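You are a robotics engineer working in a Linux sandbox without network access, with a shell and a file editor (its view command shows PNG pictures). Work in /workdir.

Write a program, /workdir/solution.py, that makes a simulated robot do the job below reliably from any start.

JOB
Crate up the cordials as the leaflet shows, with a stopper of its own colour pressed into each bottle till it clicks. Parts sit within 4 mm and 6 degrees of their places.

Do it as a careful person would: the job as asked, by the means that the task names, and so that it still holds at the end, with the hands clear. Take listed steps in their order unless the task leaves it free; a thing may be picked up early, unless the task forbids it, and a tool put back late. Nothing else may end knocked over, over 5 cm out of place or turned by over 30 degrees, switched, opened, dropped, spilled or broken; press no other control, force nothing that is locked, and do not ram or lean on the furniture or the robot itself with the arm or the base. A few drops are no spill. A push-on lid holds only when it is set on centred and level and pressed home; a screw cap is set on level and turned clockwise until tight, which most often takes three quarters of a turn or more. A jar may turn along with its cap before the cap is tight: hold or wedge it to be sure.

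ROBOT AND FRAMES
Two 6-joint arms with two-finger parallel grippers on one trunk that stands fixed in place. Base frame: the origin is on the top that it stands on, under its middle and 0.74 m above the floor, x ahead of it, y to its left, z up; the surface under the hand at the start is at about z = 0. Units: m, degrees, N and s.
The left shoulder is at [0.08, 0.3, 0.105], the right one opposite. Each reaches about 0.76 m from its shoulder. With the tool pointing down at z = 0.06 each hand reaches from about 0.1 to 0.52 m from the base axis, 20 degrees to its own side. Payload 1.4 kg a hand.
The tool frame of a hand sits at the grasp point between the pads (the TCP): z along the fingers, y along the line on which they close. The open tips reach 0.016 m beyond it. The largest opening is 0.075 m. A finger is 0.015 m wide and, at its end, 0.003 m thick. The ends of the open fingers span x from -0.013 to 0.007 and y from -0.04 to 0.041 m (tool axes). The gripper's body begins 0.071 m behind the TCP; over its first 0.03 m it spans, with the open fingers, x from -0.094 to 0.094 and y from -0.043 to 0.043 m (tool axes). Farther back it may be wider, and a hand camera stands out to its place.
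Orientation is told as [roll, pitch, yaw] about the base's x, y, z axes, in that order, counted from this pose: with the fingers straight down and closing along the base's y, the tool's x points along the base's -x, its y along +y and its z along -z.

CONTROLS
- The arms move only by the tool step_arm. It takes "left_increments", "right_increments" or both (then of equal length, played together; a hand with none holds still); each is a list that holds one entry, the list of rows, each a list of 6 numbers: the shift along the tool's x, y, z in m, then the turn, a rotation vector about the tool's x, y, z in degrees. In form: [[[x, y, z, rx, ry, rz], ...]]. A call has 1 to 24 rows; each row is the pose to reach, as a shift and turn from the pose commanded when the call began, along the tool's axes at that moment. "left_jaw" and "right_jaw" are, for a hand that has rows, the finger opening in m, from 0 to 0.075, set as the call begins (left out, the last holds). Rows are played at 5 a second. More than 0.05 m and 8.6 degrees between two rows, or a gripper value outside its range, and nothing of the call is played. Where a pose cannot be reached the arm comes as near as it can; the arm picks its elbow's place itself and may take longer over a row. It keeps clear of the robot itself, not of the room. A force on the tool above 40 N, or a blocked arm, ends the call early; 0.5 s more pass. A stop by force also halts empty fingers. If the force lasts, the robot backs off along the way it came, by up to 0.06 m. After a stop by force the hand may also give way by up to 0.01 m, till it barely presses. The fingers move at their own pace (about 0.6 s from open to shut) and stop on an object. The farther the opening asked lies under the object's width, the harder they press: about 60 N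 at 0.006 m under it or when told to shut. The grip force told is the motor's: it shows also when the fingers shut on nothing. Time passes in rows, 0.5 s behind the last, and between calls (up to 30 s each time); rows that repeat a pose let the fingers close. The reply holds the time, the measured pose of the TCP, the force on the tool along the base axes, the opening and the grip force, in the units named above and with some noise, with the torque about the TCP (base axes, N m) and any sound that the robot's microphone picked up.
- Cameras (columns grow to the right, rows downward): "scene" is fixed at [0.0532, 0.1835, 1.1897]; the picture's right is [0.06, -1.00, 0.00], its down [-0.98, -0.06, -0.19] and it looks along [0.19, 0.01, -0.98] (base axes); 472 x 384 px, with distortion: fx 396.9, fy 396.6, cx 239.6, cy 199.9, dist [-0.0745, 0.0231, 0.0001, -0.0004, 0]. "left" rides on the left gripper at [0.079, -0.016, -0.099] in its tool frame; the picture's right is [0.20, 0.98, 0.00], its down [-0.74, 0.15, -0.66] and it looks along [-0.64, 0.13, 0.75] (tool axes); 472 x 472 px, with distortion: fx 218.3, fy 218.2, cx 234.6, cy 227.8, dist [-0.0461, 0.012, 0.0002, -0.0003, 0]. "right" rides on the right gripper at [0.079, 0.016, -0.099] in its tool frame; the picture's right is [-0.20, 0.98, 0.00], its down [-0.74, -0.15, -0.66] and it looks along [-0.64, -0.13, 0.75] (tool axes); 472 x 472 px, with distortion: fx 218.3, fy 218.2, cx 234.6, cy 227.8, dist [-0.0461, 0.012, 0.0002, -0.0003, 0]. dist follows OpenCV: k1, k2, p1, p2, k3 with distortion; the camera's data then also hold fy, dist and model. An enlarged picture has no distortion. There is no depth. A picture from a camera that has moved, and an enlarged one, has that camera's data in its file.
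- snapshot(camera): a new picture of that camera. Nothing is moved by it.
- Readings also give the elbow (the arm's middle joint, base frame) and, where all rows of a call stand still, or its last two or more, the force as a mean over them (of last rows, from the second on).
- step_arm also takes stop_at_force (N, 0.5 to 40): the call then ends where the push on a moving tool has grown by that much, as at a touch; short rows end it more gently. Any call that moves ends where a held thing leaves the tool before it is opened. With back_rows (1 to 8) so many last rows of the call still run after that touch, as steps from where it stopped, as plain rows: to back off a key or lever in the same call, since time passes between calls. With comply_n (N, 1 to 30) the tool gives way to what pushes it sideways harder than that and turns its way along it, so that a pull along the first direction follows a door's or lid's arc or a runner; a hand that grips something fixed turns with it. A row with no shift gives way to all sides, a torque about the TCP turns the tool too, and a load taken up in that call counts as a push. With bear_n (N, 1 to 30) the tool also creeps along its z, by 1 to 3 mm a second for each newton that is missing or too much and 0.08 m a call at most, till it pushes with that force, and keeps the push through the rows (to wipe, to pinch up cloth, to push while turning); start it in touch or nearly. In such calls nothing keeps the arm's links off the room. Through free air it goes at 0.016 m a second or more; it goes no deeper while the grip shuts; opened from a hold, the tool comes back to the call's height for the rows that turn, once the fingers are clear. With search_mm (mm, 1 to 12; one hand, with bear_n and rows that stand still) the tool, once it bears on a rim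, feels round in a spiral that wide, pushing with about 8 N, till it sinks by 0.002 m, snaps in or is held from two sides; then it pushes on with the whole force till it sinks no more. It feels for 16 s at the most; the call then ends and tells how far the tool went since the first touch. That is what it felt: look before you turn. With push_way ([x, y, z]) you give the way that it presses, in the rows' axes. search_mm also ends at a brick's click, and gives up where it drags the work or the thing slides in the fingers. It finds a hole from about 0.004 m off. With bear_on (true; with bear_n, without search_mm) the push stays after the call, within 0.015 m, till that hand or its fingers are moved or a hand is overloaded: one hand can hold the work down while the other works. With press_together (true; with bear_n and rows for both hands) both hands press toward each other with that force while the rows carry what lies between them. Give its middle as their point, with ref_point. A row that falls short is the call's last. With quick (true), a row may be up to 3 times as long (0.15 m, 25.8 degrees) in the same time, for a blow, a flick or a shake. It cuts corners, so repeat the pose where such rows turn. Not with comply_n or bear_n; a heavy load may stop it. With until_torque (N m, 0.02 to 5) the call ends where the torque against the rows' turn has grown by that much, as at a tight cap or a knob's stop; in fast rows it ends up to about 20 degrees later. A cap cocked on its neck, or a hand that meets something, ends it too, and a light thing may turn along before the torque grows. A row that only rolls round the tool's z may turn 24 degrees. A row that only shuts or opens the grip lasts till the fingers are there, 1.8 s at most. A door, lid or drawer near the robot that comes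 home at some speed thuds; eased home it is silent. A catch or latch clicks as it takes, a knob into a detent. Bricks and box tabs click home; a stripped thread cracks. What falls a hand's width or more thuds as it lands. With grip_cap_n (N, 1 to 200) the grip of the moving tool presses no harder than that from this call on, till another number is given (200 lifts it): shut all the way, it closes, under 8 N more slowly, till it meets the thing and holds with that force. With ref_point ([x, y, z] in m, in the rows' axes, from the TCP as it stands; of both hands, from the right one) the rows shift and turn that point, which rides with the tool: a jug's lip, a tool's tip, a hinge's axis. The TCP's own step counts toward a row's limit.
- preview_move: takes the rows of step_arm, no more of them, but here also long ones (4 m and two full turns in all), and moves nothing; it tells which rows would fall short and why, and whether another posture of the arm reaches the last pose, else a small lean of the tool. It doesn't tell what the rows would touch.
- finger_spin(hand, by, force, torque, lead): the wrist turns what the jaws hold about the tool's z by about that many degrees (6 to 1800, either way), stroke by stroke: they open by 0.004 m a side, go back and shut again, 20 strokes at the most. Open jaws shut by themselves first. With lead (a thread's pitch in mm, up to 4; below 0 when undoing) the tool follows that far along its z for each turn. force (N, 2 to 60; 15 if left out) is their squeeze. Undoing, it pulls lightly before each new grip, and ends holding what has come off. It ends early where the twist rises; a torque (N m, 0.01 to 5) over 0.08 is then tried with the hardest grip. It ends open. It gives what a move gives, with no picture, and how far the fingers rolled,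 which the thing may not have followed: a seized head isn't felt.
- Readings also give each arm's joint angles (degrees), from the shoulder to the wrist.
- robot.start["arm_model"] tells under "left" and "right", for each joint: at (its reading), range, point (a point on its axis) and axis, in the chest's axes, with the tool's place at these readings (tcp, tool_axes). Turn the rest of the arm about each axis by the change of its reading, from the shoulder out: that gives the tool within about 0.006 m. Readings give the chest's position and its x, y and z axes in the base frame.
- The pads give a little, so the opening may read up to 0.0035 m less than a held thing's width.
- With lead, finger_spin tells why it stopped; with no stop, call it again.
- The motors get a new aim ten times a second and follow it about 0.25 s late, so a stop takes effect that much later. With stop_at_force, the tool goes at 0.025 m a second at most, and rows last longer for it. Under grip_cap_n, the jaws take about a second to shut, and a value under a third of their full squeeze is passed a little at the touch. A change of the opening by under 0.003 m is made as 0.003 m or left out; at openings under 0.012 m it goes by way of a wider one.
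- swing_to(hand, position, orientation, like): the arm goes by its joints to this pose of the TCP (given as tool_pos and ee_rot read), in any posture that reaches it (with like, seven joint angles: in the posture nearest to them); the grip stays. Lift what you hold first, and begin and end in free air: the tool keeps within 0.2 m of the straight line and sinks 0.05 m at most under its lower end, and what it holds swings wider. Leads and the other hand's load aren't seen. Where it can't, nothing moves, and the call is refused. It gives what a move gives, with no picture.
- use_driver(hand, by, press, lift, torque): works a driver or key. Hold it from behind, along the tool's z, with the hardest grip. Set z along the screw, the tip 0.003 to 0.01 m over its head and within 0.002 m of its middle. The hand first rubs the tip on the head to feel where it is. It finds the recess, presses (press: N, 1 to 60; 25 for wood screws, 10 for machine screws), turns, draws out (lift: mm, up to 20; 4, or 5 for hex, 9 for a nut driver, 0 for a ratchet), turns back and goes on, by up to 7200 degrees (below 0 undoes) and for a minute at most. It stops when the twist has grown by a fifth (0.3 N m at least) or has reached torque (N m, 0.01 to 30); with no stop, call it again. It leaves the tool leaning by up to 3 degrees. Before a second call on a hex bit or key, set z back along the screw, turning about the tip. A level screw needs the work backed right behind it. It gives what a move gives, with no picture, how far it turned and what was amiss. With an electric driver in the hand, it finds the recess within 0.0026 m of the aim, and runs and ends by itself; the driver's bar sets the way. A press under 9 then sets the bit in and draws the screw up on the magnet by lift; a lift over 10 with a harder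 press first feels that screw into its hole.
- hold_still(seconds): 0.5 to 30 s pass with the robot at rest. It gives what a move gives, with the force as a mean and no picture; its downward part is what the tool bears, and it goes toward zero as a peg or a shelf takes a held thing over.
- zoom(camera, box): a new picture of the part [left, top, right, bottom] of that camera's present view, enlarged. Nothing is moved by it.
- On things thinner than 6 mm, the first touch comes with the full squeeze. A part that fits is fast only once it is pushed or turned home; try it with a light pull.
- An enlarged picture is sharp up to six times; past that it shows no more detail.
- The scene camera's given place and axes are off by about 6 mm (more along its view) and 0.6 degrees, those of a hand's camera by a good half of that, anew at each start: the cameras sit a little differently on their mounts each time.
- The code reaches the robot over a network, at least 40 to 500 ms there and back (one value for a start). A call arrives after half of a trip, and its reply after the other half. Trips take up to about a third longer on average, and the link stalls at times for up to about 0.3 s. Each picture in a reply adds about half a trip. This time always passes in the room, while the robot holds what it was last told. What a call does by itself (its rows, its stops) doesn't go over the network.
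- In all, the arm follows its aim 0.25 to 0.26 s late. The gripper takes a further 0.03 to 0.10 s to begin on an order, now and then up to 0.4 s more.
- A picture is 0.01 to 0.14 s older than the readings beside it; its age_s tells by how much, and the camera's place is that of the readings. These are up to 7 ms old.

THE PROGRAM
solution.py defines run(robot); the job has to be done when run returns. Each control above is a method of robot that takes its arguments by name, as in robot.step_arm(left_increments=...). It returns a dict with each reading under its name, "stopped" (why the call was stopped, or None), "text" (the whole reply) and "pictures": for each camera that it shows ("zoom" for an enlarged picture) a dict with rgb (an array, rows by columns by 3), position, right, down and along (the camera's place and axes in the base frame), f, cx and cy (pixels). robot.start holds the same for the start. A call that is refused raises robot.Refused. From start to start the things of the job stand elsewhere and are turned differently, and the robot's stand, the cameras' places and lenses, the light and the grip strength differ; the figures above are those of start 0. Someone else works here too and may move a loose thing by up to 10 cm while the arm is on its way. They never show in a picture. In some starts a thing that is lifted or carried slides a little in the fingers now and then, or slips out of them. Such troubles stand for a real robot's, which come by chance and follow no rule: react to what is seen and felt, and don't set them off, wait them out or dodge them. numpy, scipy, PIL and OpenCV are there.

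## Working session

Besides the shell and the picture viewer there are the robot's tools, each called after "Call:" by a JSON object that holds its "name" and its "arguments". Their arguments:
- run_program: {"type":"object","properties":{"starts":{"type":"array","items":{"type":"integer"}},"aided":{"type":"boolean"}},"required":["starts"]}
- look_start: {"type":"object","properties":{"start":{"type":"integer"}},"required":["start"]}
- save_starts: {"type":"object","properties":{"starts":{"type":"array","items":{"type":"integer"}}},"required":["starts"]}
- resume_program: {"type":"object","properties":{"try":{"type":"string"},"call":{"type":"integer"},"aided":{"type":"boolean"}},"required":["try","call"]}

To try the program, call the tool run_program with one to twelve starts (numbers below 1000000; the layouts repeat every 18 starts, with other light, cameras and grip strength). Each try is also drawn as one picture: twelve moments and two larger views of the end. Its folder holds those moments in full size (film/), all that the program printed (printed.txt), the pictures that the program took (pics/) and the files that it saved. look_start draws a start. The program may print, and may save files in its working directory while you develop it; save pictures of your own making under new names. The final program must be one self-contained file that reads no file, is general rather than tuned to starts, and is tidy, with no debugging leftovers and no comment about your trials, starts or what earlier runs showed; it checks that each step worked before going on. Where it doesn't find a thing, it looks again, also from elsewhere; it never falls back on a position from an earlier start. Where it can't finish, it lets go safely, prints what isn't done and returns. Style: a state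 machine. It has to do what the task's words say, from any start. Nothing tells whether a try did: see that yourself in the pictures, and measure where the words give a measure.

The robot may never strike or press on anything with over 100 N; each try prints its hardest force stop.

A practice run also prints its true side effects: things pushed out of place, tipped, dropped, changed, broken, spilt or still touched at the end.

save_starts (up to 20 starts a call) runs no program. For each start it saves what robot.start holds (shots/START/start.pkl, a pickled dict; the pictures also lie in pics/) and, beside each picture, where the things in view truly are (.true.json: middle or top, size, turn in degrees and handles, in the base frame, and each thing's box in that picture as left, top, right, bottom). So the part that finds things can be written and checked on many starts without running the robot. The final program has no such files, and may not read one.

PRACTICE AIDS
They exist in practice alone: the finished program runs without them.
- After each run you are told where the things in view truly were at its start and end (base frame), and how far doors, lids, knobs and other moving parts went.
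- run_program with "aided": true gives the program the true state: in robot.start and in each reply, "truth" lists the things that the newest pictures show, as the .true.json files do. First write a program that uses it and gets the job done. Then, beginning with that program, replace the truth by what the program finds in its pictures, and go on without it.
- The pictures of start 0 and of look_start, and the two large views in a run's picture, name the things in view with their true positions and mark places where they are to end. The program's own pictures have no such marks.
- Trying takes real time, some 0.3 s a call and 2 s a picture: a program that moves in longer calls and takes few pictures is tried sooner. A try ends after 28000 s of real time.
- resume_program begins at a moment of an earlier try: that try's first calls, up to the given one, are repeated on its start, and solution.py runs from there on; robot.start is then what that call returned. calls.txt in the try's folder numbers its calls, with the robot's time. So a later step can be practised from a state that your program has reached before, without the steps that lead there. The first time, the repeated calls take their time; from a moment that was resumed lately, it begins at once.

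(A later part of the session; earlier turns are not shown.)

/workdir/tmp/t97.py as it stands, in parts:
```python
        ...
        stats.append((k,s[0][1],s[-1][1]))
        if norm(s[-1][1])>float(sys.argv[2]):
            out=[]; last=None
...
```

Call:
{"name": "run_program", "arguments": {"starts": [240,241,243,244,246,248,249,250,251,252,253,255], "aided": true}}

```text
start 240: the program ran to its end; ended at 1290 s after 772 calls; force stops 0; side effects: none; picture: runs/041_start240/film.png
truly, at the start (base frame, m): cordial crate middle [0.403, 0.201, 0.037], turned -89.0 degrees; long divider middle [0.4, 0.508, 0.055], turned -91.0 degrees; short divider middle [0.3, 0.51, 0.055], turned -91.0 degrees; short divider middle [0.35, 0.509, 0.055], turned -91.0 degrees; plum cordial bottle middle [0.311, -0.142, 0.083], turned -58.0 degrees; apple cordial bottle middle [0.249, 0.0, 0.083], turned 150.0 degrees; rhubarb cordial bottle middle [0.336, 0.035, 0.083], turned -151.0 degrees; rhubarb cordial bottle middle [0.119, 0.121, 0.083], turned -158.0 degrees; apple cordial bottle middle [0.162, -0.056, 0.083], turned -118.0 degrees; plum cordial bottle middle [0.524, 0.151, 0.083], turned 148.0 degrees; purple stopper middle [0.166, 0.207, 0.015], turned 52.0 degrees; yellow stopper middle [0.609, 0.238, 0.015], turned 146.0 degrees; pink stopper middle [0.296, 0.109, 0.015], turned 154.0 degrees; pink stopper middle [0.471, 0.057, 0.015], turned 138.0 degrees; yellow stopper middle [0.192, 0.113, 0.015], turned -78.0 degrees; purple stopper middle [0.398, 0.375, 0.015], turned 164.0 degrees
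truly, at the end (base frame, m): cordial crate middle [0.403, 0.201, 0.037], turned -89.0 degrees; long divider middle [0.403, 0.202, 0.051], turned 91.0 degrees; short divider middle [0.403, 0.232, 0.051], turned -178.0 degrees; short divider middle [0.404, 0.172, 0.051], turned -180.0 degrees; plum cordial bottle middle [0.375, 0.143, 0.091], turned -35.0 degrees; apple cordial bottle middle [0.372, 0.201, 0.091], turned 172.0 degrees; rhubarb cordial bottle middle [0.373, 0.259, 0.091], turned -151.0 degrees; rhubarb cordial bottle middle [0.433, 0.143, 0.091], turned -106.0 degrees; apple cordial bottle middle [0.431, 0.203, 0.091], turned -98.0 degrees; plum cordial bottle middle [0.433, 0.262, 0.091], turned 108.0 degrees; purple stopper middle [0.433, 0.262, 0.174], turned -18.0 degrees; yellow stopper middle [0.431, 0.203, 0.174], turned 64.0 degrees; pink stopper middle [0.373, 0.259, 0.174], turned 104.0 degrees; pink stopper middle [0.433, 0.143, 0.174], turned 59.0 degrees; yellow stopper middle [0.372, 0.201, 0.174], turned -86.0 degrees; purple stopper middle [0.375, 0.143, 0.174], turned -153.0 degrees
The crate is packed and all bottles are stoppered.
pictures 326 time 1289.2 rss 299
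calls 773 cpu 110

start 241: the program ran to its end; ended at 1602 s after 836 calls; force stops 0; side effects: none; picture: runs/041_start241/film.png
truly, at the start (base frame, m): cordial crate middle [0.404, 0.23, 0.037], turned -82.0 degrees; long divider middle [0.444, 0.498, 0.055], turned -72.0 degrees; short divider middle [0.349, 0.466, 0.055], turned -72.0 degrees; short divider middle [0.397, 0.482, 0.055], turned -72.0 degrees; plum cordial bottle middle [0.233, -0.008, 0.083], turned 68.0 degrees; apple cordial bottle middle [0.379, -0.222, 0.083], turned 143.0 degrees; rhubarb cordial bottle middle [0.238, -0.188, 0.083], turned 157.0 degrees; rhubarb cordial bottle middle [0.648, 0.084, 0.083], turned -101.0 degrees; apple cordial bottle middle [0.106, -0.063, 0.083], turned 142.0 degrees; plum cordial bottle middle [0.361, -0.024, 0.083], turned 83.0 degrees; purple stopper middle [0.179, 0.312, 0.015], turned -121.0 degrees; yellow stopper middle [0.345, 0.052, 0.015], turned -94.0 degrees; pink stopper middle [0.17, 0.077, 0.015], turned -168.0 degrees; pink stopper middle [0.294, 0.166, 0.013], turned -83.0 degrees; yellow stopper middle [0.556, 0.066, 0.015], turned 112.0 degrees; purple stopper middle [0.554, 0.136, 0.015], turned -116.0 degrees
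truly, at the end (base frame, m): cordial crate middle [0.404, 0.23, 0.037], turned -82.0 degrees; long divider middle [0.404, 0.231, 0.051], turned 98.0 degrees; short divider middle [0.408, 0.201, 0.051], turned -172.0 degrees; short divider middle [0.4, 0.261, 0.051], turned -172.0 degrees; plum cordial bottle middle [0.424, 0.293, 0.091], turned 87.0 degrees; apple cordial bottle middle [0.433, 0.233, 0.091], turned 170.0 degrees; rhubarb cordial bottle middle [0.441, 0.177, 0.091], turned -154.0 degrees; rhubarb cordial bottle middle [0.366, 0.284, 0.091], turned -123.0 degrees; apple cordial bottle middle [0.375, 0.229, 0.091], turned 179.0 degrees; plum cordial bottle middle [0.384, 0.17, 0.091], turned 110.0 degrees; purple stopper middle [0.384, 0.17, 0.174], turned 175.0 degrees; yellow stopper middle [0.433, 0.233, 0.174], turned -57.0 degrees; pink stopper middle [0.441, 0.177, 0.174], turned -129.0 degrees; pink stopper middle [0.366, 0.284, 0.174], turned -121.0 degrees; yellow stopper middle [0.375, 0.229, 0.174], turned 108.0 degrees; purple stopper middle [0.424, 0.293, 0.174], turned -116.0 degrees
The crate is packed and all bottles are stoppered.
pictures 312 time 1601.3 rss 330
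calls 837 cpu 115

start 243: the program ran to its end; ended at 1392 s after 836 calls; force stops 0; side effects: none; picture: runs/041_start243/film.png
truly, at the start (base frame, m): cordial crate middle [0.363, 0.199, 0.037], turned -85.0 degrees; long divider middle [0.464, 0.507, 0.055], turned -70.0 degrees; short divider middle [0.37, 0.473, 0.055], turned -70.0 degrees; short divider middle [0.417, 0.49, 0.055], turned -70.0 degrees; plum cordial bottle middle [0.105, 0.14, 0.083], turned 50.0 degrees; apple cordial bottle middle [0.375, -0.252, 0.083], turned -163.0 degrees; rhubarb cordial bottle middle [0.11, -0.015, 0.083], turned 41.0 degrees; rhubarb cordial bottle middle [0.321, 0.032, 0.083], turned 1.0 degrees; apple cordial bottle middle [0.327, -0.147, 0.083], turned -38.0 degrees; plum cordial bottle middle [0.416, -0.095, 0.083], turned 72.0 degrees; purple stopper middle [0.494, 0.061, 0.015], turned 87.0 degrees; yellow stopper middle [0.184, 0.217, 0.015], turned 11.0 degrees; pink stopper middle [0.466, 0.341, 0.015], turned 109.0 degrees; pink stopper middle [0.264, 0.407, 0.015], turned -166.0 degrees; yellow stopper middle [0.479, 0.152, 0.015], turned -57.0 degrees; purple stopper middle [0.525, 0.258, 0.015], turned -130.0 degrees
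truly, at the end (base frame, m): cordial crate middle [0.362, 0.199, 0.037], turned -85.0 degrees; long divider middle [0.363, 0.199, 0.051], turned 95.0 degrees; short divider middle [0.365, 0.169, 0.051], turned -175.0 degrees; short divider middle [0.36, 0.228, 0.051], turned -174.0 degrees; plum cordial bottle middle [0.337, 0.138, 0.091], turned 95.0 degrees; apple cordial bottle middle [0.335, 0.197, 0.091], turned -139.0 degrees; rhubarb cordial bottle middle [0.397, 0.142, 0.091], turned 96.0 degrees; rhubarb cordial bottle middle [0.328, 0.255, 0.091], turned 15.0 degrees; apple cordial bottle middle [0.391, 0.203, 0.091], turned -14.0 degrees; plum cordial bottle middle [0.386, 0.259, 0.091], turned 67.0 degrees; purple stopper middle [0.386, 0.259, 0.174], turned 73.0 degrees; yellow stopper middle [0.335, 0.197, 0.174], turned -34.0 degrees; pink stopper middle [0.397, 0.142, 0.174], turned 155.0 degrees; pink stopper middle [0.328, 0.255, 0.174], turned 138.0 degrees; yellow stopper middle [0.391, 0.203, 0.174], turned -113.0 degrees; purple stopper middle [0.337, 0.138, 0.174], turned -105.0 degrees
The crate is packed and all bottles are stoppered.
pictures 341 time 1391.5 rss 269
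calls 837 cpu 150

start 244: the program ran to its end; ended at 1389 s after 778 calls; force stops 0; side effects: none; picture: runs/041_start244/film.png
truly, at the start (base frame, m): cordial crate middle [0.365, 0.013, 0.037], turned -77.0 degrees; long divider middle [0.47, 0.29, 0.055], turned -70.0 degrees; short divider middle [0.376, 0.257, 0.055], turned -70.0 degrees; short divider middle [0.423, 0.274, 0.055], turned -70.0 degrees; plum cordial bottle middle [0.394, -0.242, 0.083], turned -8.0 degrees; apple cordial bottle middle [0.195, -0.207, 0.083], turned 33.0 degrees; rhubarb cordial bottle middle [0.58, -0.191, 0.083], turned 44.0 degrees; rhubarb cordial bottle middle [0.548, -0.28, 0.083], turned 84.0 degrees; apple cordial bottle middle [0.555, -0.103, 0.083], turned -150.0 degrees; plum cordial bottle middle [0.326, -0.374, 0.083], turned -40.0 degrees; purple stopper middle [0.241, -0.392, 0.015], turned 38.0 degrees; yellow stopper middle [0.21, 0.294, 0.015], turned -162.0 degrees; pink stopper middle [0.356, -0.127, 0.015], turned -91.0 degrees; pink stopper middle [0.158, 0.018, 0.015], turned -15.0 degrees; yellow stopper middle [0.285, -0.216, 0.015], turned 22.0 degrees; purple stopper middle [0.2, 0.22, 0.015], turned 21.0 degrees
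truly, at the end (base frame, m): cordial crate middle [0.366, 0.013, 0.037], turned -77.0 degrees; long divider middle [0.366, 0.014, 0.051], turned -77.0 degrees; short divider middle [0.372, -0.015, 0.051], turned 13.0 degrees; short divider middle [0.359, 0.042, 0.051], turned 13.0 degrees; plum cordial bottle middle [0.382, 0.078, 0.091], turned 14.0 degrees; apple cordial bottle middle [0.394, 0.021, 0.091], turned 61.0 degrees; rhubarb cordial bottle middle [0.323, 0.065, 0.091], turned 119.0 degrees; rhubarb cordial bottle middle [0.407, -0.037, 0.091], turned 106.0 degrees; apple cordial bottle middle [0.338, 0.007, 0.091], turned -131.0 degrees; plum cordial bottle middle [0.351, -0.05, 0.091], turned 23.0 degrees; purple stopper middle [0.351, -0.05, 0.174], turned 130.0 degrees; yellow stopper middle [0.394, 0.021, 0.174], turned 173.0 degrees; pink stopper middle [0.407, -0.037, 0.174], turned -148.0 degrees; pink stopper middle [0.323, 0.065, 0.174], turned 8.0 degrees; yellow stopper middle [0.338, 0.007, 0.174], turned 53.0 degrees; purple stopper middle [0.382, 0.078, 0.174], turned 3.0 degrees
The crate is packed and all bottles are stoppered.
pictures 285 time 1388.4 rss 286
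calls 779 cpu 98

start 246: the program ran to its end; ended at 1494 s after 797 calls; force stops 0; side effects: none; picture: runs/041_start246/film.png
truly, at the start (base frame, m): cordial crate middle [0.377, -0.225, 0.037], turned -87.0 degrees; long divider middle [0.354, 0.048, 0.055], turned -125.0 degrees; short divider middle [0.272, 0.105, 0.055], turned -125.0 degrees; short divider middle [0.313, 0.076, 0.055], turned -125.0 degrees; plum cordial bottle middle [0.144, -0.551, 0.083], turned 117.0 degrees; apple cordial bottle middle [0.478, -0.523, 0.083], turned -128.0 degrees; rhubarb cordial bottle middle [0.369, -0.527, 0.083], turned 140.0 degrees; rhubarb cordial bottle middle [0.522, -0.408, 0.083], turned 143.0 degrees; apple cordial bottle middle [0.322, -0.405, 0.083], turned -10.0 degrees; plum cordial bottle middle [0.531, -0.231, 0.083], turned 128.0 degrees; purple stopper middle [0.251, -0.441, 0.015], turned 114.0 degrees; yellow stopper middle [0.503, -0.317, 0.015], turned 138.0 degrees; pink stopper middle [0.188, -0.157, 0.015], turned 124.0 degrees; pink stopper middle [0.375, -0.628, 0.015], turned -93.0 degrees; yellow stopper middle [0.148, -0.47, 0.015], turned 63.0 degrees; purple stopper middle [0.285, -0.178, 0.013], turned 30.0 degrees
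truly, at the end (base frame, m): cordial crate middle [0.379, -0.249, 0.037], turned -99.0 degrees; long divider middle [0.379, -0.249, 0.051], turned -98.0 degrees; short divider middle [0.375, -0.279, 0.051], turned 172.0 degrees; short divider middle [0.384, -0.221, 0.051], turned 170.0 degrees; plum cordial bottle middle [0.418, -0.195, 0.091], turned -170.0 degrees; apple cordial bottle middle [0.41, -0.254, 0.091], turned -66.0 degrees; rhubarb cordial bottle middle [0.359, -0.188, 0.091], turned -168.0 degrees; rhubarb cordial bottle middle [0.398, -0.312, 0.091], turned -175.0 degrees; apple cordial bottle middle [0.351, -0.244, 0.091], turned 42.0 degrees; plum cordial bottle middle [0.343, -0.303, 0.091], turned -170.0 degrees; purple stopper middle [0.418, -0.195, 0.174], turned 166.0 degrees; yellow stopper middle [0.351, -0.244, 0.174], turned 90.0 degrees; pink stopper middle [0.398, -0.312, 0.174], turned 117.0 degrees; pink stopper middle [0.359, -0.188, 0.174], turned -31.0 degrees; yellow stopper middle [0.41, -0.254, 0.174], turned 154.0 degrees; purple stopper middle [0.343, -0.303, 0.174], turned 13.0 degrees
The crate is packed and all bottles are stoppered.
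pictures 297 time 1492.9 rss 295
calls 798 cpu 124

start 248: the program ran to its end; ended at 1610 s after 777 calls; force stops 0; side effects: none; picture: runs/041_start248/film.png
truly, at the start (base frame, m): cordial crate middle [0.405, 0.014, 0.037], turned -92.0 degrees; long divider middle [0.44, 0.246, 0.055], turned -89.0 degrees; short divider middle [0.34, 0.245, 0.055], turned -89.0 degrees; short divider middle [0.39, 0.246, 0.055], turned -89.0 degrees; plum cordial bottle middle [0.177, -0.204, 0.083], turned -68.0 degrees; apple cordial bottle middle [0.375, -0.356, 0.083], turned 107.0 degrees; rhubarb cordial bottle middle [0.338, -0.185, 0.083], turned -89.0 degrees; rhubarb cordial bottle middle [0.24, -0.395, 0.083], turned 51.0 degrees; apple cordial bottle middle [0.142, -0.092, 0.083], turned -77.0 degrees; plum cordial bottle middle [0.552, -0.075, 0.083], turned 117.0 degrees; purple stopper middle [0.155, 0.086, 0.015], turned -143.0 degrees; yellow stopper middle [0.547, 0.023, 0.015], turned 52.0 degrees; pink stopper middle [0.23, 0.248, 0.015], turned -120.0 degrees; pink stopper middle [0.549, -0.168, 0.015], turned 145.0 degrees; yellow stopper middle [0.294, 0.067, 0.015], turned 106.0 degrees; purple stopper middle [0.277, 0.152, 0.013], turned 87.0 degrees
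truly, at the end (base frame, m): cordial crate middle [0.405, 0.014, 0.037], turned -92.0 degrees; long divider middle [0.405, 0.015, 0.051], turned -92.0 degrees; short divider middle [0.406, 0.044, 0.051], turned -2.0 degrees; short divider middle [0.404, -0.015, 0.051], turned -1.0 degrees; plum cordial bottle middle [0.436, 0.072, 0.091], turned -40.0 degrees; apple cordial bottle middle [0.375, 0.014, 0.091], turned 173.0 degrees; rhubarb cordial bottle middle [0.377, 0.075, 0.091], turned -71.0 degrees; rhubarb cordial bottle middle [0.431, -0.045, 0.091], turned 119.0 degrees; apple cordial bottle middle [0.435, 0.013, 0.091], turned -51.0 degrees; plum cordial bottle middle [0.374, -0.043, 0.091], turned 134.0 degrees; purple stopper middle [0.436, 0.072, 0.174], turned -124.0 degrees; yellow stopper middle [0.375, 0.014, 0.174], turned 86.0 degrees; pink stopper middle [0.377, 0.075, 0.174], turned 177.0 degrees; pink stopper middle [0.431, -0.045, 0.174], turned 171.0 degrees; yellow stopper middle [0.435, 0.013, 0.174], turned 65.0 degrees; purple stopper middle [0.374, -0.043, 0.174], turned 117.0 degrees
The crate is packed and all bottles are stoppered.
pictures 300 time 1608.9 rss 331
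calls 778 cpu 103

start 249: the program ran to its end; ended at 1424 s after 780 calls; force stops 0; side effects: none; picture: runs/041_start249/film.png
truly, at the start (base frame, m): cordial crate middle [0.359, -0.06, 0.037], turned -82.0 degrees; long divider middle [0.373, 0.167, 0.055], turned -93.0 degrees; short divider middle [0.273, 0.173, 0.055], turned -93.0 degrees; short divider middle [0.323, 0.17, 0.055], turned -93.0 degrees; plum cordial bottle middle [0.171, -0.433, 0.083], turned 121.0 degrees; apple cordial bottle middle [0.513, -0.332, 0.083], turned -147.0 degrees; rhubarb cordial bottle middle [0.463, -0.231, 0.083], turned 102.0 degrees; rhubarb cordial bottle middle [0.292, -0.49, 0.083], turned 29.0 degrees; apple cordial bottle middle [0.354, -0.293, 0.083], turned -166.0 degrees; plum cordial bottle middle [0.518, -0.147, 0.083], turned 113.0 degrees; purple stopper middle [0.535, -0.243, 0.015], turned 35.0 degrees; yellow stopper middle [0.439, 0.126, 0.015], turned 170.0 degrees; pink stopper middle [0.102, 0.054, 0.015], turned 142.0 degrees; pink stopper middle [0.245, -0.074, 0.015], turned 80.0 degrees; yellow stopper middle [0.262, -0.301, 0.015], turned 19.0 degrees; purple stopper middle [0.445, 0.076, 0.015], turned -92.0 degrees
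truly, at the end (base frame, m): cordial crate middle [0.36, -0.06, 0.037], turned -82.0 degrees; long divider middle [0.36, -0.059, 0.051], turned -82.0 degrees; short divider middle [0.364, -0.089, 0.051], turned -171.0 degrees; short divider middle [0.355, -0.03, 0.051], turned -171.0 degrees; plum cordial bottle middle [0.38, 0.004, 0.091], turned -151.0 degrees; apple cordial bottle middle [0.388, -0.052, 0.091], turned -100.0 degrees; rhubarb cordial bottle middle [0.396, -0.115, 0.091], turned 149.0 degrees; rhubarb cordial bottle middle [0.323, -0.006, 0.091], turned 107.0 degrees; apple cordial bottle middle [0.33, -0.062, 0.091], turned -108.0 degrees; plum cordial bottle middle [0.34, -0.123, 0.091], turned 141.0 degrees; yellow stopper middle [0.388, -0.052, 0.174], turned 146.0 degrees; pink stopper middle [0.323, -0.006, 0.174], turned 169.0 degrees; pink stopper middle [0.396, -0.115, 0.174], turned 107.0 degrees; yellow stopper middle [0.33, -0.062, 0.174], turned 88.0 degrees; purple stopper middle [0.38, 0.004, 0.174], turned -23.0 degrees; divider rack middle [0.323, 0.17, 0.013], turned -93.0 degrees
The plum bottle has slid in the fingers and is taken anew.
The crate is packed and all bottles are stoppered.
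pictures 333 time 1423.2 rss 265
calls 781 cpu 120

start 250: the program ran to its end; ended at 1351 s after 811 calls; force stops 0; side effects: none; picture: runs/041_start250/film.png
truly, at the start (base frame, m): cordial crate middle [0.348, -0.156, 0.037], turned -91.0 degrees; long divider middle [0.49, 0.081, 0.055], turned -89.0 degrees; short divider middle [0.39, 0.08, 0.055], turned -89.0 degrees; short divider middle [0.44, 0.081, 0.055], turned -89.0 degrees; plum cordial bottle middle [0.199, -0.528, 0.083], turned -155.0 degrees; apple cordial bottle middle [0.283, -0.632, 0.083], turned 47.0 degrees; rhubarb cordial bottle middle [0.552, -0.377, 0.083], turned 152.0 degrees; rhubarb cordial bottle middle [0.288, -0.463, 0.083], turned -87.0 degrees; apple cordial bottle middle [0.163, -0.183, 0.083], turned -141.0 degrees; plum cordial bottle middle [0.441, -0.548, 0.083], turned -114.0 degrees; purple stopper middle [0.375, -0.348, 0.015], turned 79.0 degrees; yellow stopper middle [0.33, 0.121, 0.015], turned 51.0 degrees; pink stopper middle [0.315, -0.338, 0.015], turned 25.0 degrees; pink stopper middle [0.379, -0.438, 0.015], turned -29.0 degrees; yellow stopper middle [0.346, -0.544, 0.015], turned -57.0 degrees; purple stopper middle [0.481, -0.225, 0.015], turned -57.0 degrees
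truly, at the end (base frame, m): cordial crate middle [0.348, -0.133, 0.037], turned -91.0 degrees; long divider middle [0.347, -0.133, 0.051], turned -91.0 degrees; short divider middle [0.347, -0.162, 0.051], turned 178.0 degrees; short divider middle [0.348, -0.104, 0.051], turned -1.0 degrees; plum cordial bottle middle [0.378, -0.073, 0.091], turned -58.0 degrees; apple cordial bottle middle [0.317, -0.133, 0.091], turned 146.0 degrees; rhubarb cordial bottle middle [0.318, -0.074, 0.091], turned -164.0 degrees; rhubarb cordial bottle middle [0.376, -0.193, 0.091], turned 1.0 degrees; apple cordial bottle middle [0.377, -0.135, 0.091], turned -124.0 degrees; plum cordial bottle middle [0.317, -0.19, 0.091], turned -29.0 degrees; purple stopper middle [0.317, -0.19, 0.174], turned 136.0 degrees; yellow stopper middle [0.377, -0.135, 0.174], turned 48.0 degrees; pink stopper middle [0.376, -0.193, 0.174], turned 72.0 degrees; pink stopper middle [0.318, -0.074, 0.174], turned 28.0 degrees; yellow stopper middle [0.316, -0.133, 0.174], turned 21.0 degrees; purple stopper middle [0.378, -0.073, 0.174], turned -108.0 degrees
Trouble: the right arm was stopped.
The crate is packed and all bottles are stoppered.
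pictures 343 time 1351.2 rss 278
calls 812 cpu 122

start 251: the program ran to its end; ended at 1652 s after 892 calls; force stops 0; side effects: none; picture: runs/041_start251/film.png
truly, at the start (base frame, m): cordial crate middle [0.567, -0.205, 0.037], turned -59.0 degrees; long divider middle [0.351, 0.169, 0.055], turned -121.0 degrees; short divider middle [0.266, 0.221, 0.055], turned -121.0 degrees; short divider middle [0.308, 0.195, 0.055], turned -121.0 degrees; plum cordial bottle middle [0.178, -0.484, 0.083], turned 178.0 degrees; apple cordial bottle middle [0.439, -0.427, 0.083], turned -68.0 degrees; rhubarb cordial bottle middle [0.202, -0.411, 0.083], turned -9.0 degrees; rhubarb cordial bottle middle [0.319, -0.097, 0.083], turned 49.0 degrees; apple cordial bottle middle [0.34, -0.452, 0.083], turned 116.0 degrees; plum cordial bottle middle [0.165, -0.22, 0.083], turned 111.0 degrees; purple stopper middle [0.38, -0.261, 0.015], turned 145.0 degrees; yellow stopper middle [0.157, -0.043, 0.015], turned 24.0 degrees; pink stopper middle [0.405, -0.074, 0.015], turned 74.0 degrees; pink stopper middle [0.351, -0.353, 0.015], turned -63.0 degrees; yellow stopper middle [0.202, 0.026, 0.013], turned -72.0 degrees; purple stopper middle [0.407, -0.158, 0.015], turned 171.0 degrees
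truly, at the end (base frame, m): cordial crate middle [0.534, -0.208, 0.037], turned -36.0 degrees; long divider middle [0.534, -0.208, 0.051], turned 144.0 degrees; short divider middle [0.51, -0.19, 0.051], turned -124.0 degrees; short divider middle [0.558, -0.226, 0.051], turned -124.0 degrees; plum cordial bottle middle [0.565, -0.266, 0.091], turned -79.0 degrees; apple cordial bottle middle [0.517, -0.231, 0.091], turned -33.0 degrees; rhubarb cordial bottle middle [0.471, -0.197, 0.091], turned 52.0 degrees; rhubarb cordial bottle middle [0.598, -0.221, 0.091], turned 30.0 degrees; apple cordial bottle middle [0.547, -0.183, 0.091], turned 159.0 degrees; plum cordial bottle middle [0.503, -0.15, 0.091], turned 95.0 degrees; purple stopper middle [0.503, -0.15, 0.174], turned 141.0 degrees; yellow stopper middle [0.547, -0.183, 0.174], turned -23.0 degrees; pink stopper middle [0.471, -0.197, 0.174], turned 57.0 degrees; pink stopper middle [0.598, -0.221, 0.174], turned -52.0 degrees; yellow stopper middle [0.517, -0.231, 0.174], turned 115.0 degrees; purple stopper middle [0.565, -0.266, 0.174], turned -135.0 degrees
Trouble: the apple bottle does not sit right.
The rhubarb bottle has slid in the fingers and is taken anew.
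The crate is packed and all bottles are stoppered.
pictures 318 time 1651.7 rss 331
calls 893 cpu 137

start 252: the program ran to its end; ended at 1641 s after 889 calls; force stops 0; side effects: none; picture: runs/041_start252/film.png
truly, at the start (base frame, m): cordial crate middle [0.383, 0.271, 0.037], turned 179.0 degrees; long divider middle [0.428, 0.452, 0.055], turned -93.0 degrees; short divider middle [0.328, 0.458, 0.055], turned -93.0 degrees; short divider middle [0.378, 0.455, 0.055], turned -93.0 degrees; plum cordial bottle middle [0.214, -0.163, 0.083], turned -20.0 degrees; apple cordial bottle middle [0.1, 0.021, 0.083], turned -135.0 degrees; rhubarb cordial bottle middle [0.593, -0.038, 0.083], turned 143.0 degrees; rhubarb cordial bottle middle [0.47, 0.134, 0.083], turned 7.0 degrees; apple cordial bottle middle [0.272, -0.002, 0.083], turned -7.0 degrees; plum cordial bottle middle [0.392, -0.018, 0.083], turned -65.0 degrees; purple stopper middle [0.453, -0.163, 0.015], turned 54.0 degrees; yellow stopper middle [0.577, 0.251, 0.015], turned 136.0 degrees; pink stopper middle [0.201, -0.06, 0.015], turned 162.0 degrees; pink stopper middle [0.393, 0.102, 0.015], turned 147.0 degrees; yellow stopper middle [0.488, 0.398, 0.015], turned 92.0 degrees; purple stopper middle [0.163, 0.24, 0.015], turned -171.0 degrees
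truly, at the end (base frame, m): cordial crate middle [0.384, 0.236, 0.037], turned -169.0 degrees; long divider middle [0.383, 0.236, 0.051], turned -169.0 degrees; short divider middle [0.354, 0.23, 0.051], turned 101.0 degrees; short divider middle [0.412, 0.242, 0.051], turned 101.0 degrees; plum cordial bottle middle [0.447, 0.218, 0.091], turned 41.0 degrees; apple cordial bottle middle [0.388, 0.207, 0.091], turned -74.0 degrees; rhubarb cordial bottle middle [0.434, 0.277, 0.091], turned 143.0 degrees; rhubarb cordial bottle middle [0.331, 0.196, 0.091], turned 18.0 degrees; apple cordial bottle middle [0.376, 0.264, 0.091], turned 15.0 degrees; plum cordial bottle middle [0.318, 0.255, 0.091], turned -63.0 degrees; purple stopper middle [0.318, 0.255, 0.174], turned 84.0 degrees; yellow stopper middle [0.376, 0.264, 0.174], turned 69.0 degrees; pink stopper middle [0.331, 0.196, 0.174], turned -145.0 degrees; pink stopper middle [0.434, 0.277, 0.174], turned 126.0 degrees; yellow stopper middle [0.388, 0.207, 0.174], turned 61.0 degrees; purple stopper middle [0.447, 0.218, 0.174], turned 162.0 degrees
Trouble: the apple bottle does not sit right.
The crate is packed and all bottles are stoppered.
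pictures 326 time 1640.0 rss 339
calls 890 cpu 121

start 253: the program ran to its end; ended at 1626 s after 951 calls; force stops 0; side effects: none; picture: runs/041_start253/film.png
truly, at the start (base frame, m): cordial crate middle [0.56, 0.034, 0.037], turned -166.0 degrees; long divider middle [0.406, 0.42, 0.055], turned -65.0 degrees; short divider middle [0.316, 0.378, 0.055], turned -65.0 degrees; short divider middle [0.361, 0.399, 0.055], turned -65.0 degrees; plum cordial bottle middle [0.263, -0.191, 0.083], turned -106.0 degrees; apple cordial bottle middle [0.568, -0.125, 0.083], turned 112.0 degrees; rhubarb cordial bottle middle [0.362, -0.265, 0.083], turned -24.0 degrees; rhubarb cordial bottle middle [0.373, 0.035, 0.083], turned -49.0 degrees; apple cordial bottle middle [0.131, -0.028, 0.083], turned -126.0 degrees; plum cordial bottle middle [0.481, -0.148, 0.083], turned 63.0 degrees; purple stopper middle [0.16, -0.277, 0.015], turned 21.0 degrees; yellow stopper middle [0.346, 0.221, 0.015], turned -139.0 degrees; pink stopper middle [0.129, 0.055, 0.015], turned 87.0 degrees; pink stopper middle [0.346, -0.083, 0.015], turned -52.0 degrees; yellow stopper middle [0.343, 0.165, 0.015], turned -177.0 degrees; purple stopper middle [0.391, 0.157, 0.015], turned 84.0 degrees
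truly, at the end (base frame, m): cordial crate middle [0.536, 0.057, 0.037], turned -143.0 degrees; long divider middle [0.536, 0.057, 0.051], turned 37.0 degrees; short divider middle [0.512, 0.039, 0.051], turned -56.0 degrees; short divider middle [0.559, 0.074, 0.051], turned -51.0 degrees; plum cordial bottle middle [0.472, 0.046, 0.091], turned -49.0 degrees; apple cordial bottle middle [0.55, 0.033, 0.091], turned 129.0 degrees; rhubarb cordial bottle middle [0.505, -0.001, 0.091], turned 2.0 degrees; rhubarb cordial bottle middle [0.566, 0.114, 0.091], turned -32.0 degrees; apple cordial bottle middle [0.518, 0.08, 0.091], turned -59.0 degrees; plum cordial bottle middle [0.6, 0.069, 0.091], turned 87.0 degrees; purple stopper middle [0.6, 0.069, 0.174], turned 125.0 degrees; yellow stopper middle [0.55, 0.033, 0.174], turned -140.0 degrees; pink stopper middle [0.505, -0.001, 0.174], turned 44.0 degrees; pink stopper middle [0.566, 0.114, 0.174], turned 5.0 degrees; yellow stopper middle [0.518, 0.08, 0.174], turned -171.0 degrees; purple stopper middle [0.472, 0.046, 0.174], turned 91.0 degrees
Trouble: the apple stopper is not where it was.
The crate is packed and all bottles are stoppered.
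pictures 383 time 1625.4 rss 298
calls 952 cpu 218

start 255: the program ran to its end; ended at 1677 s after 993 calls; force stops 0; side effects: none; picture: runs/041_start255/film.png
truly, at the start (base frame, m): cordial crate middle [0.401, 0.018, 0.037], turned -92.0 degrees; long divider middle [0.379, 0.263, 0.055], turned -99.0 degrees; short divider middle [0.28, 0.278, 0.055], turned -99.0 degrees; short divider middle [0.329, 0.271, 0.055], turned -99.0 degrees; plum cordial bottle middle [0.246, -0.396, 0.083], turned 153.0 degrees; apple cordial bottle middle [0.548, -0.347, 0.083], turned -73.0 degrees; rhubarb cordial bottle middle [0.334, -0.351, 0.083], turned -154.0 degrees; rhubarb cordial bottle middle [0.561, -0.081, 0.083], turned -121.0 degrees; apple cordial bottle middle [0.111, -0.151, 0.083], turned 9.0 degrees; plum cordial bottle middle [0.621, -0.218, 0.083], turned 95.0 degrees; purple stopper middle [0.186, 0.221, 0.015], turned -78.0 degrees; pink stopper middle [0.424, -0.195, 0.015], turned -91.0 degrees; pink stopper middle [0.331, -0.257, 0.015], turned 17.0 degrees; purple stopper middle [0.459, 0.205, 0.015], turned 99.0 degrees; divider rack middle [0.329, 0.271, 0.013], turned -99.0 degrees; leaflet middle [0.627, 0.275, 0.133], turned -91.0 degrees
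truly, at the end (base frame, m): cordial crate middle [0.401, 0.018, 0.037], turned -92.0 degrees; long divider middle [0.401, 0.018, 0.051], turned 88.0 degrees; short divider middle [0.402, 0.047, 0.051], turned 177.0 degrees; short divider middle [0.4, -0.012, 0.051], turned 178.0 degrees; plum cordial bottle middle [0.369, -0.039, 0.091], turned -150.0 degrees; apple cordial bottle middle [0.429, 0.017, 0.091], turned 15.0 degrees; rhubarb cordial bottle middle [0.428, -0.042, 0.091], turned -105.0 degrees; rhubarb cordial bottle middle [0.374, 0.079, 0.091], turned -86.0 degrees; apple cordial bottle middle [0.37, 0.019, 0.091], turned 135.0 degrees; plum cordial bottle middle [0.431, 0.075, 0.091], turned 162.0 degrees; purple stopper middle [0.369, -0.039, 0.174], turned -111.0 degrees; yellow stopper middle [0.37, 0.019, 0.174], turned -24.0 degrees; pink stopper middle [0.428, -0.042, 0.174], turned -73.0 degrees; pink stopper middle [0.374, 0.079, 0.174], turned 54.0 degrees; yellow stopper middle [0.429, 0.017, 0.174], turned -19.0 degrees; purple stopper middle [0.431, 0.075, 0.174], turned 76.0 degrees
Trouble: the left arm was stopped.
The crate is packed and all bottles are stoppered.
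pictures 426 time 1677.1 rss 290
calls 994 cpu 163
```

```bash
cd /workdir; ./py tmp/t99.py "(41,)"; ./py tmp/t105.py "(41,)" | head -9; ./py tmp/t106.py "(41,)" | cut -c1-170; grep -l "does not sit" runs/041*/log.txt; grep -h "TROUBLE\|STOPPED" runs/041*/log.txt | cut -c1-170
```

```text
72 before [1.49 2.43 3.08 3.6  3.78] end [1.43 2.45 3.69 4.2  4.49] change [1.   1.   1.41 1.41 3.05 3.61]
n>3.5 2 3 n>4 0 2 runs 12
041_start251 (0, 1) [-3.37 -1.05] [-4.18 -1.63]
041_start249 (0, 1) [-1.63  2.03] [-4.03 -0.66]
041_start253 (0, 1) [ 3.26 -1.91] [ 3.26 -1.91]
041_start241 (0, -1) [-3.05  0.64] [-3.05  0.64]
041_start252 (1, -1) [ 1.18 -1.55] [ 2.16 -1.74]
041_start241 (1, -1) [-1.38  1.21] [-2.37  1.34]
041_start252 (0, -1) [1.53 0.68] [2.51 0.49]
041_start243 (0, -1) [-0.36  2.43] [-0.36  2.43]
041_start251 (1, 1) [ 1.23 -1.81] [ 0.42 -2.4 ]
041_start252 (-1, -1) [ 1.11 -1.02] [ 2.1  -1.21]
changes
041_start249 (0, 1) [-1.63  2.03] [-4.03 -0.66]
041_start244 (0, 1) [0.9  1.08] [-1.5  -0.42]
041_start240 (-1, 1) [-0.48  0.54] [-1.47  1.56]
041_start249 (-1, -1) [1.51 1.23] [0.38 0.38]
041_start249 (0, -1) [-1.07  0.36] [-2.19 -0.49]
041_start250 (1, -1) [-2.45 -1.52] [-1.47 -0.5 ]
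short yaw [10 10  3  1] shift [1.76 0.78]
first 72 rms belief [0.97 0.88] rms truth [1.18 1.14] rms diff [0.57 0.68] sqrt cov [1.  0.9] |B| pct [1.11 1.93 2.62 2.75]
pre 72 rms belief [1.07 1.07] rms truth [1.19 1.16] rms diff [0.71 0.71] sqrt cov [1.01 1.  ] |B| pct [1.31 2.3  2.83 3.03]
last 72 rms belief [1.28 1.15] rms truth [1.36 1.07] rms diff [0.86 0.69] sqrt cov [1.17 1.  ] |B| pct [1.34 2.76 3.51 3.96]
041_start251 (0, 1) [-2.58 -0.95] [-3.37 -1.05] [-1.99 -1.89] [-3.37 -1.05] [-2.88 -0.89] [-4.18 -1.63] [0.14 0.11]
041_start249 (0, 1) [-0.2   2.04] [-1.63  2.03] [-0.98  2.21] [-1.63  2.03] [-3.18 -0.07] [-4.03 -0.66] [0.17 0.23]
041_start253 (0, 1) [ 1.   -1.19] [ 3.26 -1.91] [ 1.06 -1.05] [ 3.26 -1.91] [ 3.03 -1.15] [ 3.26 -1.91] [0.14 0.15]
041_start241 (1, -1) [-1.4   0.89] [-1.38  1.21] [-2.49  1.13] [-1.38  1.21] [-3.29  2.21] [-2.37  1.34] [0.58 0.59]
041_start241 (0, -1) [-2.28  1.17] [-3.05  0.64] [-2.03  1.11] [-3.05  0.64] [-2.75  1.36] [-3.05  0.64] [0.17 0.12]
041_start243 (0, -1) [-0.51  1.43] [-0.36  2.43] [1.28 2.74] [-0.36  2.43] [0.15 3.27] [-0.36  2.43] [0.11 0.11]
final (radial,tangential) mean [-0.01  0.06] sd [0.97 0.88]
0 miss mean [-0.19 -0.05] sd [0.51 0.4 ] resid sd [1.02 0.98] corr [np.float64(0.16), np.float64(-0.02)]
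1 miss mean [ 0.14 -0.04] sd [0.68 0.55] resid sd [1.15 0.79] corr [np.float64(0.06), np.float64(0.47)]
2 miss mean [-0.02 -0.11] sd [0.88 0.75] resid sd [0.92 0.75] corr [np.float64(0.52), np.float64(0.59)]
3 miss mean [-0.09 -0.02] sd [0.22 0.25] resid sd [0.97 0.9 ] corr [np.float64(0.12), np.float64(0.07)]
041_start251 362 right 52 [-2.4  -1.35] [ 0.14 -0.17] [ 0.77 -0.23] [-2.27 -0.85] [-0.34  0.13] crate [-2.58 -0.95] [0. 1.]
041_start241 477 left 36 [0.28 2.55] [-0.58 -0.13] [-0.03  1.02] [-0.12  1.41] [-0.12  0.08] crate [-2.28  1.17] [ 0. -1.]
041_start251 459 right 44 [2.42 0.03] [ 0.01 -0.1 ] [ 0.22 -0.29] [ 0.03 -0.4 ] [-0.19 -0.21] crate [1.87 1.54] [ 1. -1.]
041_start251 646 right 36 [2.14 0.41] [-0.82  0.41] [ 0.24 -1.38] [ 0.85 -0.51] [-0.22  0.05] crate [1.69 1.38] [-1. -1.]
041_start250 586 right 44 [ 0.47 -2.12] [0.28 0.35] [ 0.36 -1.05] [ 0.42 -1.67] [-0.17  0.14] crate [-2.12 -0.49] [ 1. -1.]
041_start249 363 right 36 [-1.61  1.4 ] [ 0.54 -0.17] [-0.63  0.35] [-2.24  0.64] [-0.09 -0.05] crate [ 1.85 -1.07] [1. 1.]
041_start249 317 right 36 [1.91 0.74] [-0.13 -0.34] [-0.02 -0.5 ] [0.57 0.4 ] [-0.27 -0.31] crate [-0.2   2.04] [0. 1.]
041_start243 383 left 44 [ 1.12 -1.58] [0.17 0.22] [-0.37  0.56] [-0.68 -0.18] [-0.32  0.16] crate [1.78 0.76] [-1.  1.]
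041_start252 612 left 44 [-1.67  0.9 ] [-0.4   0.54] [1.11 0.61] [-1.46  0.75] [-0.23  0.16] crate [-1.23  1.45] [-1.  1.]
041_start251 314 right 52 [0.06 1.9 ] [-0.32 -0.55] [-0.34  0.25] [0.51 0.68] [-0.23  0.17] crate [ 1.38 -1.31] [1. 1.]
041_start246 436 right 36 [-1.12  1.52] [0.19 0.06] [-1.2   0.12] [-1.05  0.91] [0. 0.] crate [ 1.86 -0.29] [-1. -1.]
041_start240 474 left 44 [-1.83  0.44] [-0.17  0.89] [ 0.63 -0.01] [ 0.47 -0.17] [-0.35 -0.21] crate [-0.99 -1.6 ] [ 0. -1.]
041_start250 535 right 44 [-1.76 -0.36] [-0.19 -0.25] [-0.05 -0.28] [-2.36 -0.26] [-0.08 -0.06] crate [ 0.72 -1.65] [ 0. -1.]
041_start241 428 left 28 [0.06 1.65] [-0.06 -0.13] [0.23 1.82] [-0.17  1.22] [-0.09 -0.04] crate [-1.4   0.89] [ 1. -1.]
runs/041_start251/log.txt
runs/041_start252/log.txt
 259  447s STOPPED stopped in row 6 (right hand): the held thing left the tool; the commanded pose is now the measured one
 260  448s TROUBLE the right arm was stopped
 526  966s TROUBLE the apple bottle does not sit right
 352  664s TROUBLE the apple bottle does not sit right
 668 1139s TROUBLE the apple stopper is not where it was
 296  495s STOPPED stopped in row 5 (left hand): the held thing left the tool; the commanded pose is now the measured one
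 297  496s TROUBLE the left arm was stopped
```

```bash
cd /workdir; ./py tmp/t97.py "(41,)" 3.0 | head -5; sed -i 's/norm(s\[-1\]\[1\])>float(sys.argv\[2\])/max(norm(s[-1][1]),1.3*norm(s[-1][1]-s[0][1]))>float(sys.argv[2])/' tmp/t97.py; ./py tmp/t97.py "(36,37,38,39,41,)" 3.3 | grep -v "^("
```

```text
041_start241 (0, -1) 476 apple bottle VERIFY [-3.   0.6] t0 end [-3.   0.6]
041_start249 (0, 1) 315 apple bottle VERIFY [-1.6  2. ] t0 | 614 apple stopper VERIFY [-3.9  0.3] t0 end [-4.  -0.7]
041_start251 (0, 1) 361 apple bottle VERIFY [-3.4 -1. ] t0 end [-4.2 -1.6]
041_start253 (0, 1) 391 apple bottle VERIFY [ 3.3 -1.9] t0 end [ 3.3 -1.9]
(-1, -1) 12 first mean [ 0.6 -0.1] sd [1.1 0.9] last mean [0.4 0.1] sd [1.1 1. ] min [-1.3 -1.5] max [2.1 2. ]
037_start201 (0, -1) 448 apple bottle VERIFY [-2.  -0.6] t0 | 734 apple stopper VERIFY [-3.9 -0.7] t0 end [-3.9 -0.7]
037_start208 (0, -1) 451 apple bottle VERIFY [ 4.2 -1.2] t0 end [ 3.2 -1. ]
037_start212 (0, -1) 496 apple bottle VERIFY [-3.   1.4] t0 end [-3.   1.4]
038_start207 (0, -1) 461 apple bottle VERIFY [2.6 2.2] t0 end [2.6 2.2]
038_start215 (0, -1) 499 apple bottle VERIFY [2.7 2.7] t0 end [3.3 1.9]
038_start217 (1, 1) 435 rhubarb bottle VERIFY [-3.5 -2.4] t0 end [-2.9 -1.6]
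038_start220 (0, -1) 464 apple bottle VERIFY [3.5 0.9] t0 end [ 3.9 -0.1]
038_start221 (-1, -1) 443 rhubarb bottle VERIFY [3.4 0.6] t0 end [3.4 0.6]
039_start231 (1, 1) 367 rhubarb bottle VERIFY [ 1.5 -1.6] t0 end [ 1.9 -2.7]
039_start239 (0, -1) 487 apple bottle VERIFY [ 3.9 -0.1] t0 end [ 3.9 -0.1]
041_start244 (0, 1) 316 plum bottle APPROACH [0.9 1.1] t0 | 623 apple stopper VERIFY [-1.5 -0.4] t0 end [-1.5 -0.4]
041_start249 (0, 1) 315 apple bottle VERIFY [-1.6  2. ] t0 | 614 apple stopper VERIFY [-3.9  0.3] t0 end [-4.  -0.7]
041_start251 (0, 1) 361 apple bottle VERIFY [-3.4 -1. ] t0 end [-4.2 -1.6]
041_start251 (0, -1) 526 apple bottle VERIFY [4.2 1.6] t0 | 574 rhubarb bottle APPROACH [0.6 1.5] t0 end [-0.2  0.9]
041_start252 (0, 1) 351 apple bottle VERIFY [ 3.2 -2.6] t0 | 398 apple bottle VERIFY [ 0.6 -0.1] t0 end [ 1.6 -0.3]
041_start253 (0, 1) 391 apple bottle VERIFY [ 3.3 -1.9] t0 end [ 3.3 -1.9]
```

```bash
cd /workdir; ./lg 041_start249 596 615 | cut -c1-180; echo; ./lg 041_start244 610 624 | cut -c1-180; echo; ./lg 041_start253 378 393 | cut -c1-180
```

```text
 596 glide l miss [-0. 0.2 -1. ] h 20.0 push 0.0 F [ 1. -2. -0.] jaw 28.3 tilt 0.2
 599 fit left stopper n62 s0.55 err[-2. -0.9 -0.1] tilt 1.0/3 | bottle n70 s0.54 err[-0.5 -1.8 -0.8] tilt 0.2/0 miss [-1. 1.6 19.3]
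 599 fit right stopper n39 s0.56 err[-1.8 -1.3 -0.4] tilt 0.1/3 | bottle n55 s0.53 err[-0.7 -1.8 -0.8] tilt 0.2/0 miss [-0.8 1.5 19. ]
 599 fit scene stopper n25 s0.52 err[-2. -1.1 -0.4] tilt 0.2/3 | bottle n29 s0.58 err[-0.9 -1.7 -0.8] tilt 0.2/0 miss [-0.8 1.5 18.9]
 600 glide l miss [-0.8 0.8 -0. ] h 21.0 push 0.0 F [-4. 4. -3.] jaw 28.3 tilt 0.3
 601 glide l miss [ 0.2 -0.5 -1.9] h 19.1 push 0.0 F [ 2. -2. 1.] jaw 28.3 tilt 0.2
 602 glide l miss [ 0. 0.4 -0.6] h 20.4 push 0.0 F [ 0. 0. -1.] jaw 28.3 tilt 0.2
 602 LOWER
 603 glide l miss [ 0.2 0.8 -0.7] h 14.7 push 0.0 F [ 4. -4. 2.] jaw 28.3 tilt 0.1
 604 glide l miss [ 0.9 -0.1 1.1] h 11.5 push 0.0 F [ 3. -2. 2.] jaw 28.3 tilt 0.2
 605 glide l miss [ 0.9 -0.2 1.8] h 7.2 push 0.0 F [ 3. -4. 2.] jaw 28.3 tilt 0.2
 606 glide l miss [ 0.7 -0.7 2.7] h 3.0 push 0.0 F [ 4. -3. 3.] jaw 28.3 tilt 0.3
 607 glide l miss [ 1.2 -1.3 7.2] h 2.6 push 0.0 F [ 3. -3. 4.] jaw 28.3 tilt 1.3
 608 glide l miss [ 0.8 -1. 2.3] h 2.8 push 5.0 F [-1. 2. 5.] jaw 28.3 tilt 0.5
 608 PRESS
 610 TEXT heard: snap
 610 RELEASE
 611 glide l miss [-1. 0.8 0.8] h 2.1 push 0.1 F [ 4. -3. 1.] jaw 28.3 tilt 0.5
 613 glide l miss [0.7 1.1 1.7] push 0.0 F [-4. 3. -4.] jaw 52.3 tilt 0.3
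 613 VERIFY

 610 glide r miss [0.4 0.7 1.9] h 22.9 push 0.0 F [-3. -1. -2.] jaw 28.5 tilt 0.5
 611 glide r miss [0.4 0.3 1.5] h 22.5 push 0.0 F [-3. -0. -2.] jaw 28.5 tilt 0.5
 611 LOWER
 612 glide r miss [ 0.3 0. -0.6] h 16.8 push 0.0 F [0. 1. 2.] jaw 28.5 tilt 0.1
 613 glide r miss [ 0.2 -1.2 -2. ] h 10.4 push 0.0 F [2. 3. 1.] jaw 28.5 tilt 0.4
 614 glide r miss [-0.3 -1.5 0.6] h 8.1 push 0.0 F [2. 1. 2.] jaw 28.5 tilt 0.5
 615 glide r miss [-1.4 -1.5 2.8] h 5.2 push 0.0 F [2. 0. 1.] jaw 28.5 tilt 0.4
 616 glide r miss [-0.1 -0.2 4.1] h 1.6 push 0.0 F [4. 1. 3.] jaw 28.5 tilt 0.3
 617 glide r miss [0.7 1.9 8.4] h 0.9 push 0.0 F [1. 0. 6.] jaw 28.5 tilt 1.0
 618 glide r miss [-1.3 -0.8 1.7] h 0.5 push 5.0 F [-4. -2. 4.] jaw 28.5 tilt 0.1
 618 PRESS
 619 TEXT heard: snap
 619 RELEASE
 620 glide r miss [-0.8 -0.7 -0.2] h -0.5 push 0.1 F [-3. -2. -4.] jaw 28.5 tilt 0.3
 622 glide r miss [-0.9 0.3 -0.1] push 0.0 F [-5. -2. -4.] jaw 51.5 tilt 0.3
 622 VERIFY
 624 fit right stopper n50 s0.40 err[ 0.5 -0.4 0.2] tilt 1.5/0
 624 fit left stopper n31 s0.58 err[ 1. 0.8 -0.2] tilt 1.3/0
 624 CHOOSE
 624 APPROACH plum stopper [201.1 222.6 14.5] right lean 36 [ 0. 0. 27.] price 1.0 to [383.3 78.4 158.2]

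 379 fit right bottle n58 s0.71 err[0.4 0.3 0.3] tilt 0.5/0 | crate n28 s0.73 err[-0.3 0.9 -0.1] tilt 0.1/0 miss [-0.7 0.6 10.8]
 379 fit left bottle n40 s0.57 err[0.8 0.8 0.3] tilt 0.5/0 | crate n153 s0.78 err[-0.6 0.7 -0.1] tilt 0.1/0 miss [ 0.2 1.2 10.8]
 379 fit scene bottle n44 s0.57 err[0.2 0.5 0.4] tilt 0.6/0 | crate n187 s0.82 err[-0.8 0.6 -0.1] tilt 0.1/0 miss [ 0. 1.2 11. ]
 380 glide r miss [1.3 2.1 1.3] h 8.3 push 0.0 F [ 2. 1. -1.] jaw 26.8 tilt 0.5
 381 glide r miss [-0.7 -0.4 -0.9] h 6.1 push 0.0 F [ 3. 3. -2.] jaw 26.8 tilt 0.3
 382 glide r miss [1.7 1.3 4.3] h 11.3 push 0.0 F [-2. -1. -6.] jaw 26.8 tilt 0.5
 383 glide r miss [1.5 1.2 1.3] h 8.3 push 0.0 F [ 0. 1. -2.] jaw 26.8 tilt 0.4
 384 glide r miss [-2.7 -2. -4.1] h 2.9 push 0.0 F [ 1. 2. -2.] jaw 26.8 tilt 0.7
 385 glide r miss [-0.9 -1. -1.5] h 5.5 push 0.0 F [ 3. 1. -4.] jaw 26.8 tilt 0.3
 386 glide r miss [ 0. -0.2 1.7] h 1.7 push 0.0 F [ 5. 3. -2.] jaw 26.8 tilt 0.1
 387 glide r miss [0.1 0.6 0.9] h 0.9 push 5.0 F [2. 2. 6.] jaw 26.8 tilt 0.2
 387 RELEASE
 388 glide r miss [ 0.1 0.2 -0.6] h 0.3 push 3.7 F [0. 0. 2.] jaw 26.8 tilt 0.1
 390 glide r miss [-0.7 -0.3 -2.4] push 0.0 F [-4. -3. -2.] jaw 55.8 tilt 0.2
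 390 VERIFY
 393 fit right bottle n77 s0.70 err[ 1.1 1.3 -1. ] tilt 0.4/0
 393 fit left bottle n50 s0.49 err[ 1.7 1.6 -1. ] tilt 0.5/0
 393 fit scene bottle n41 s0.51 err[ 1.4 1.2 -0.9] tilt 0.4/0
 393 CHOOSE
 393 APPROACH rhubarb bottle [ 363.2 -266.7 82.4] right lean 52 [ 0. 0. 153.] price 1.3 to [506.6 -1.5 8. ]
```

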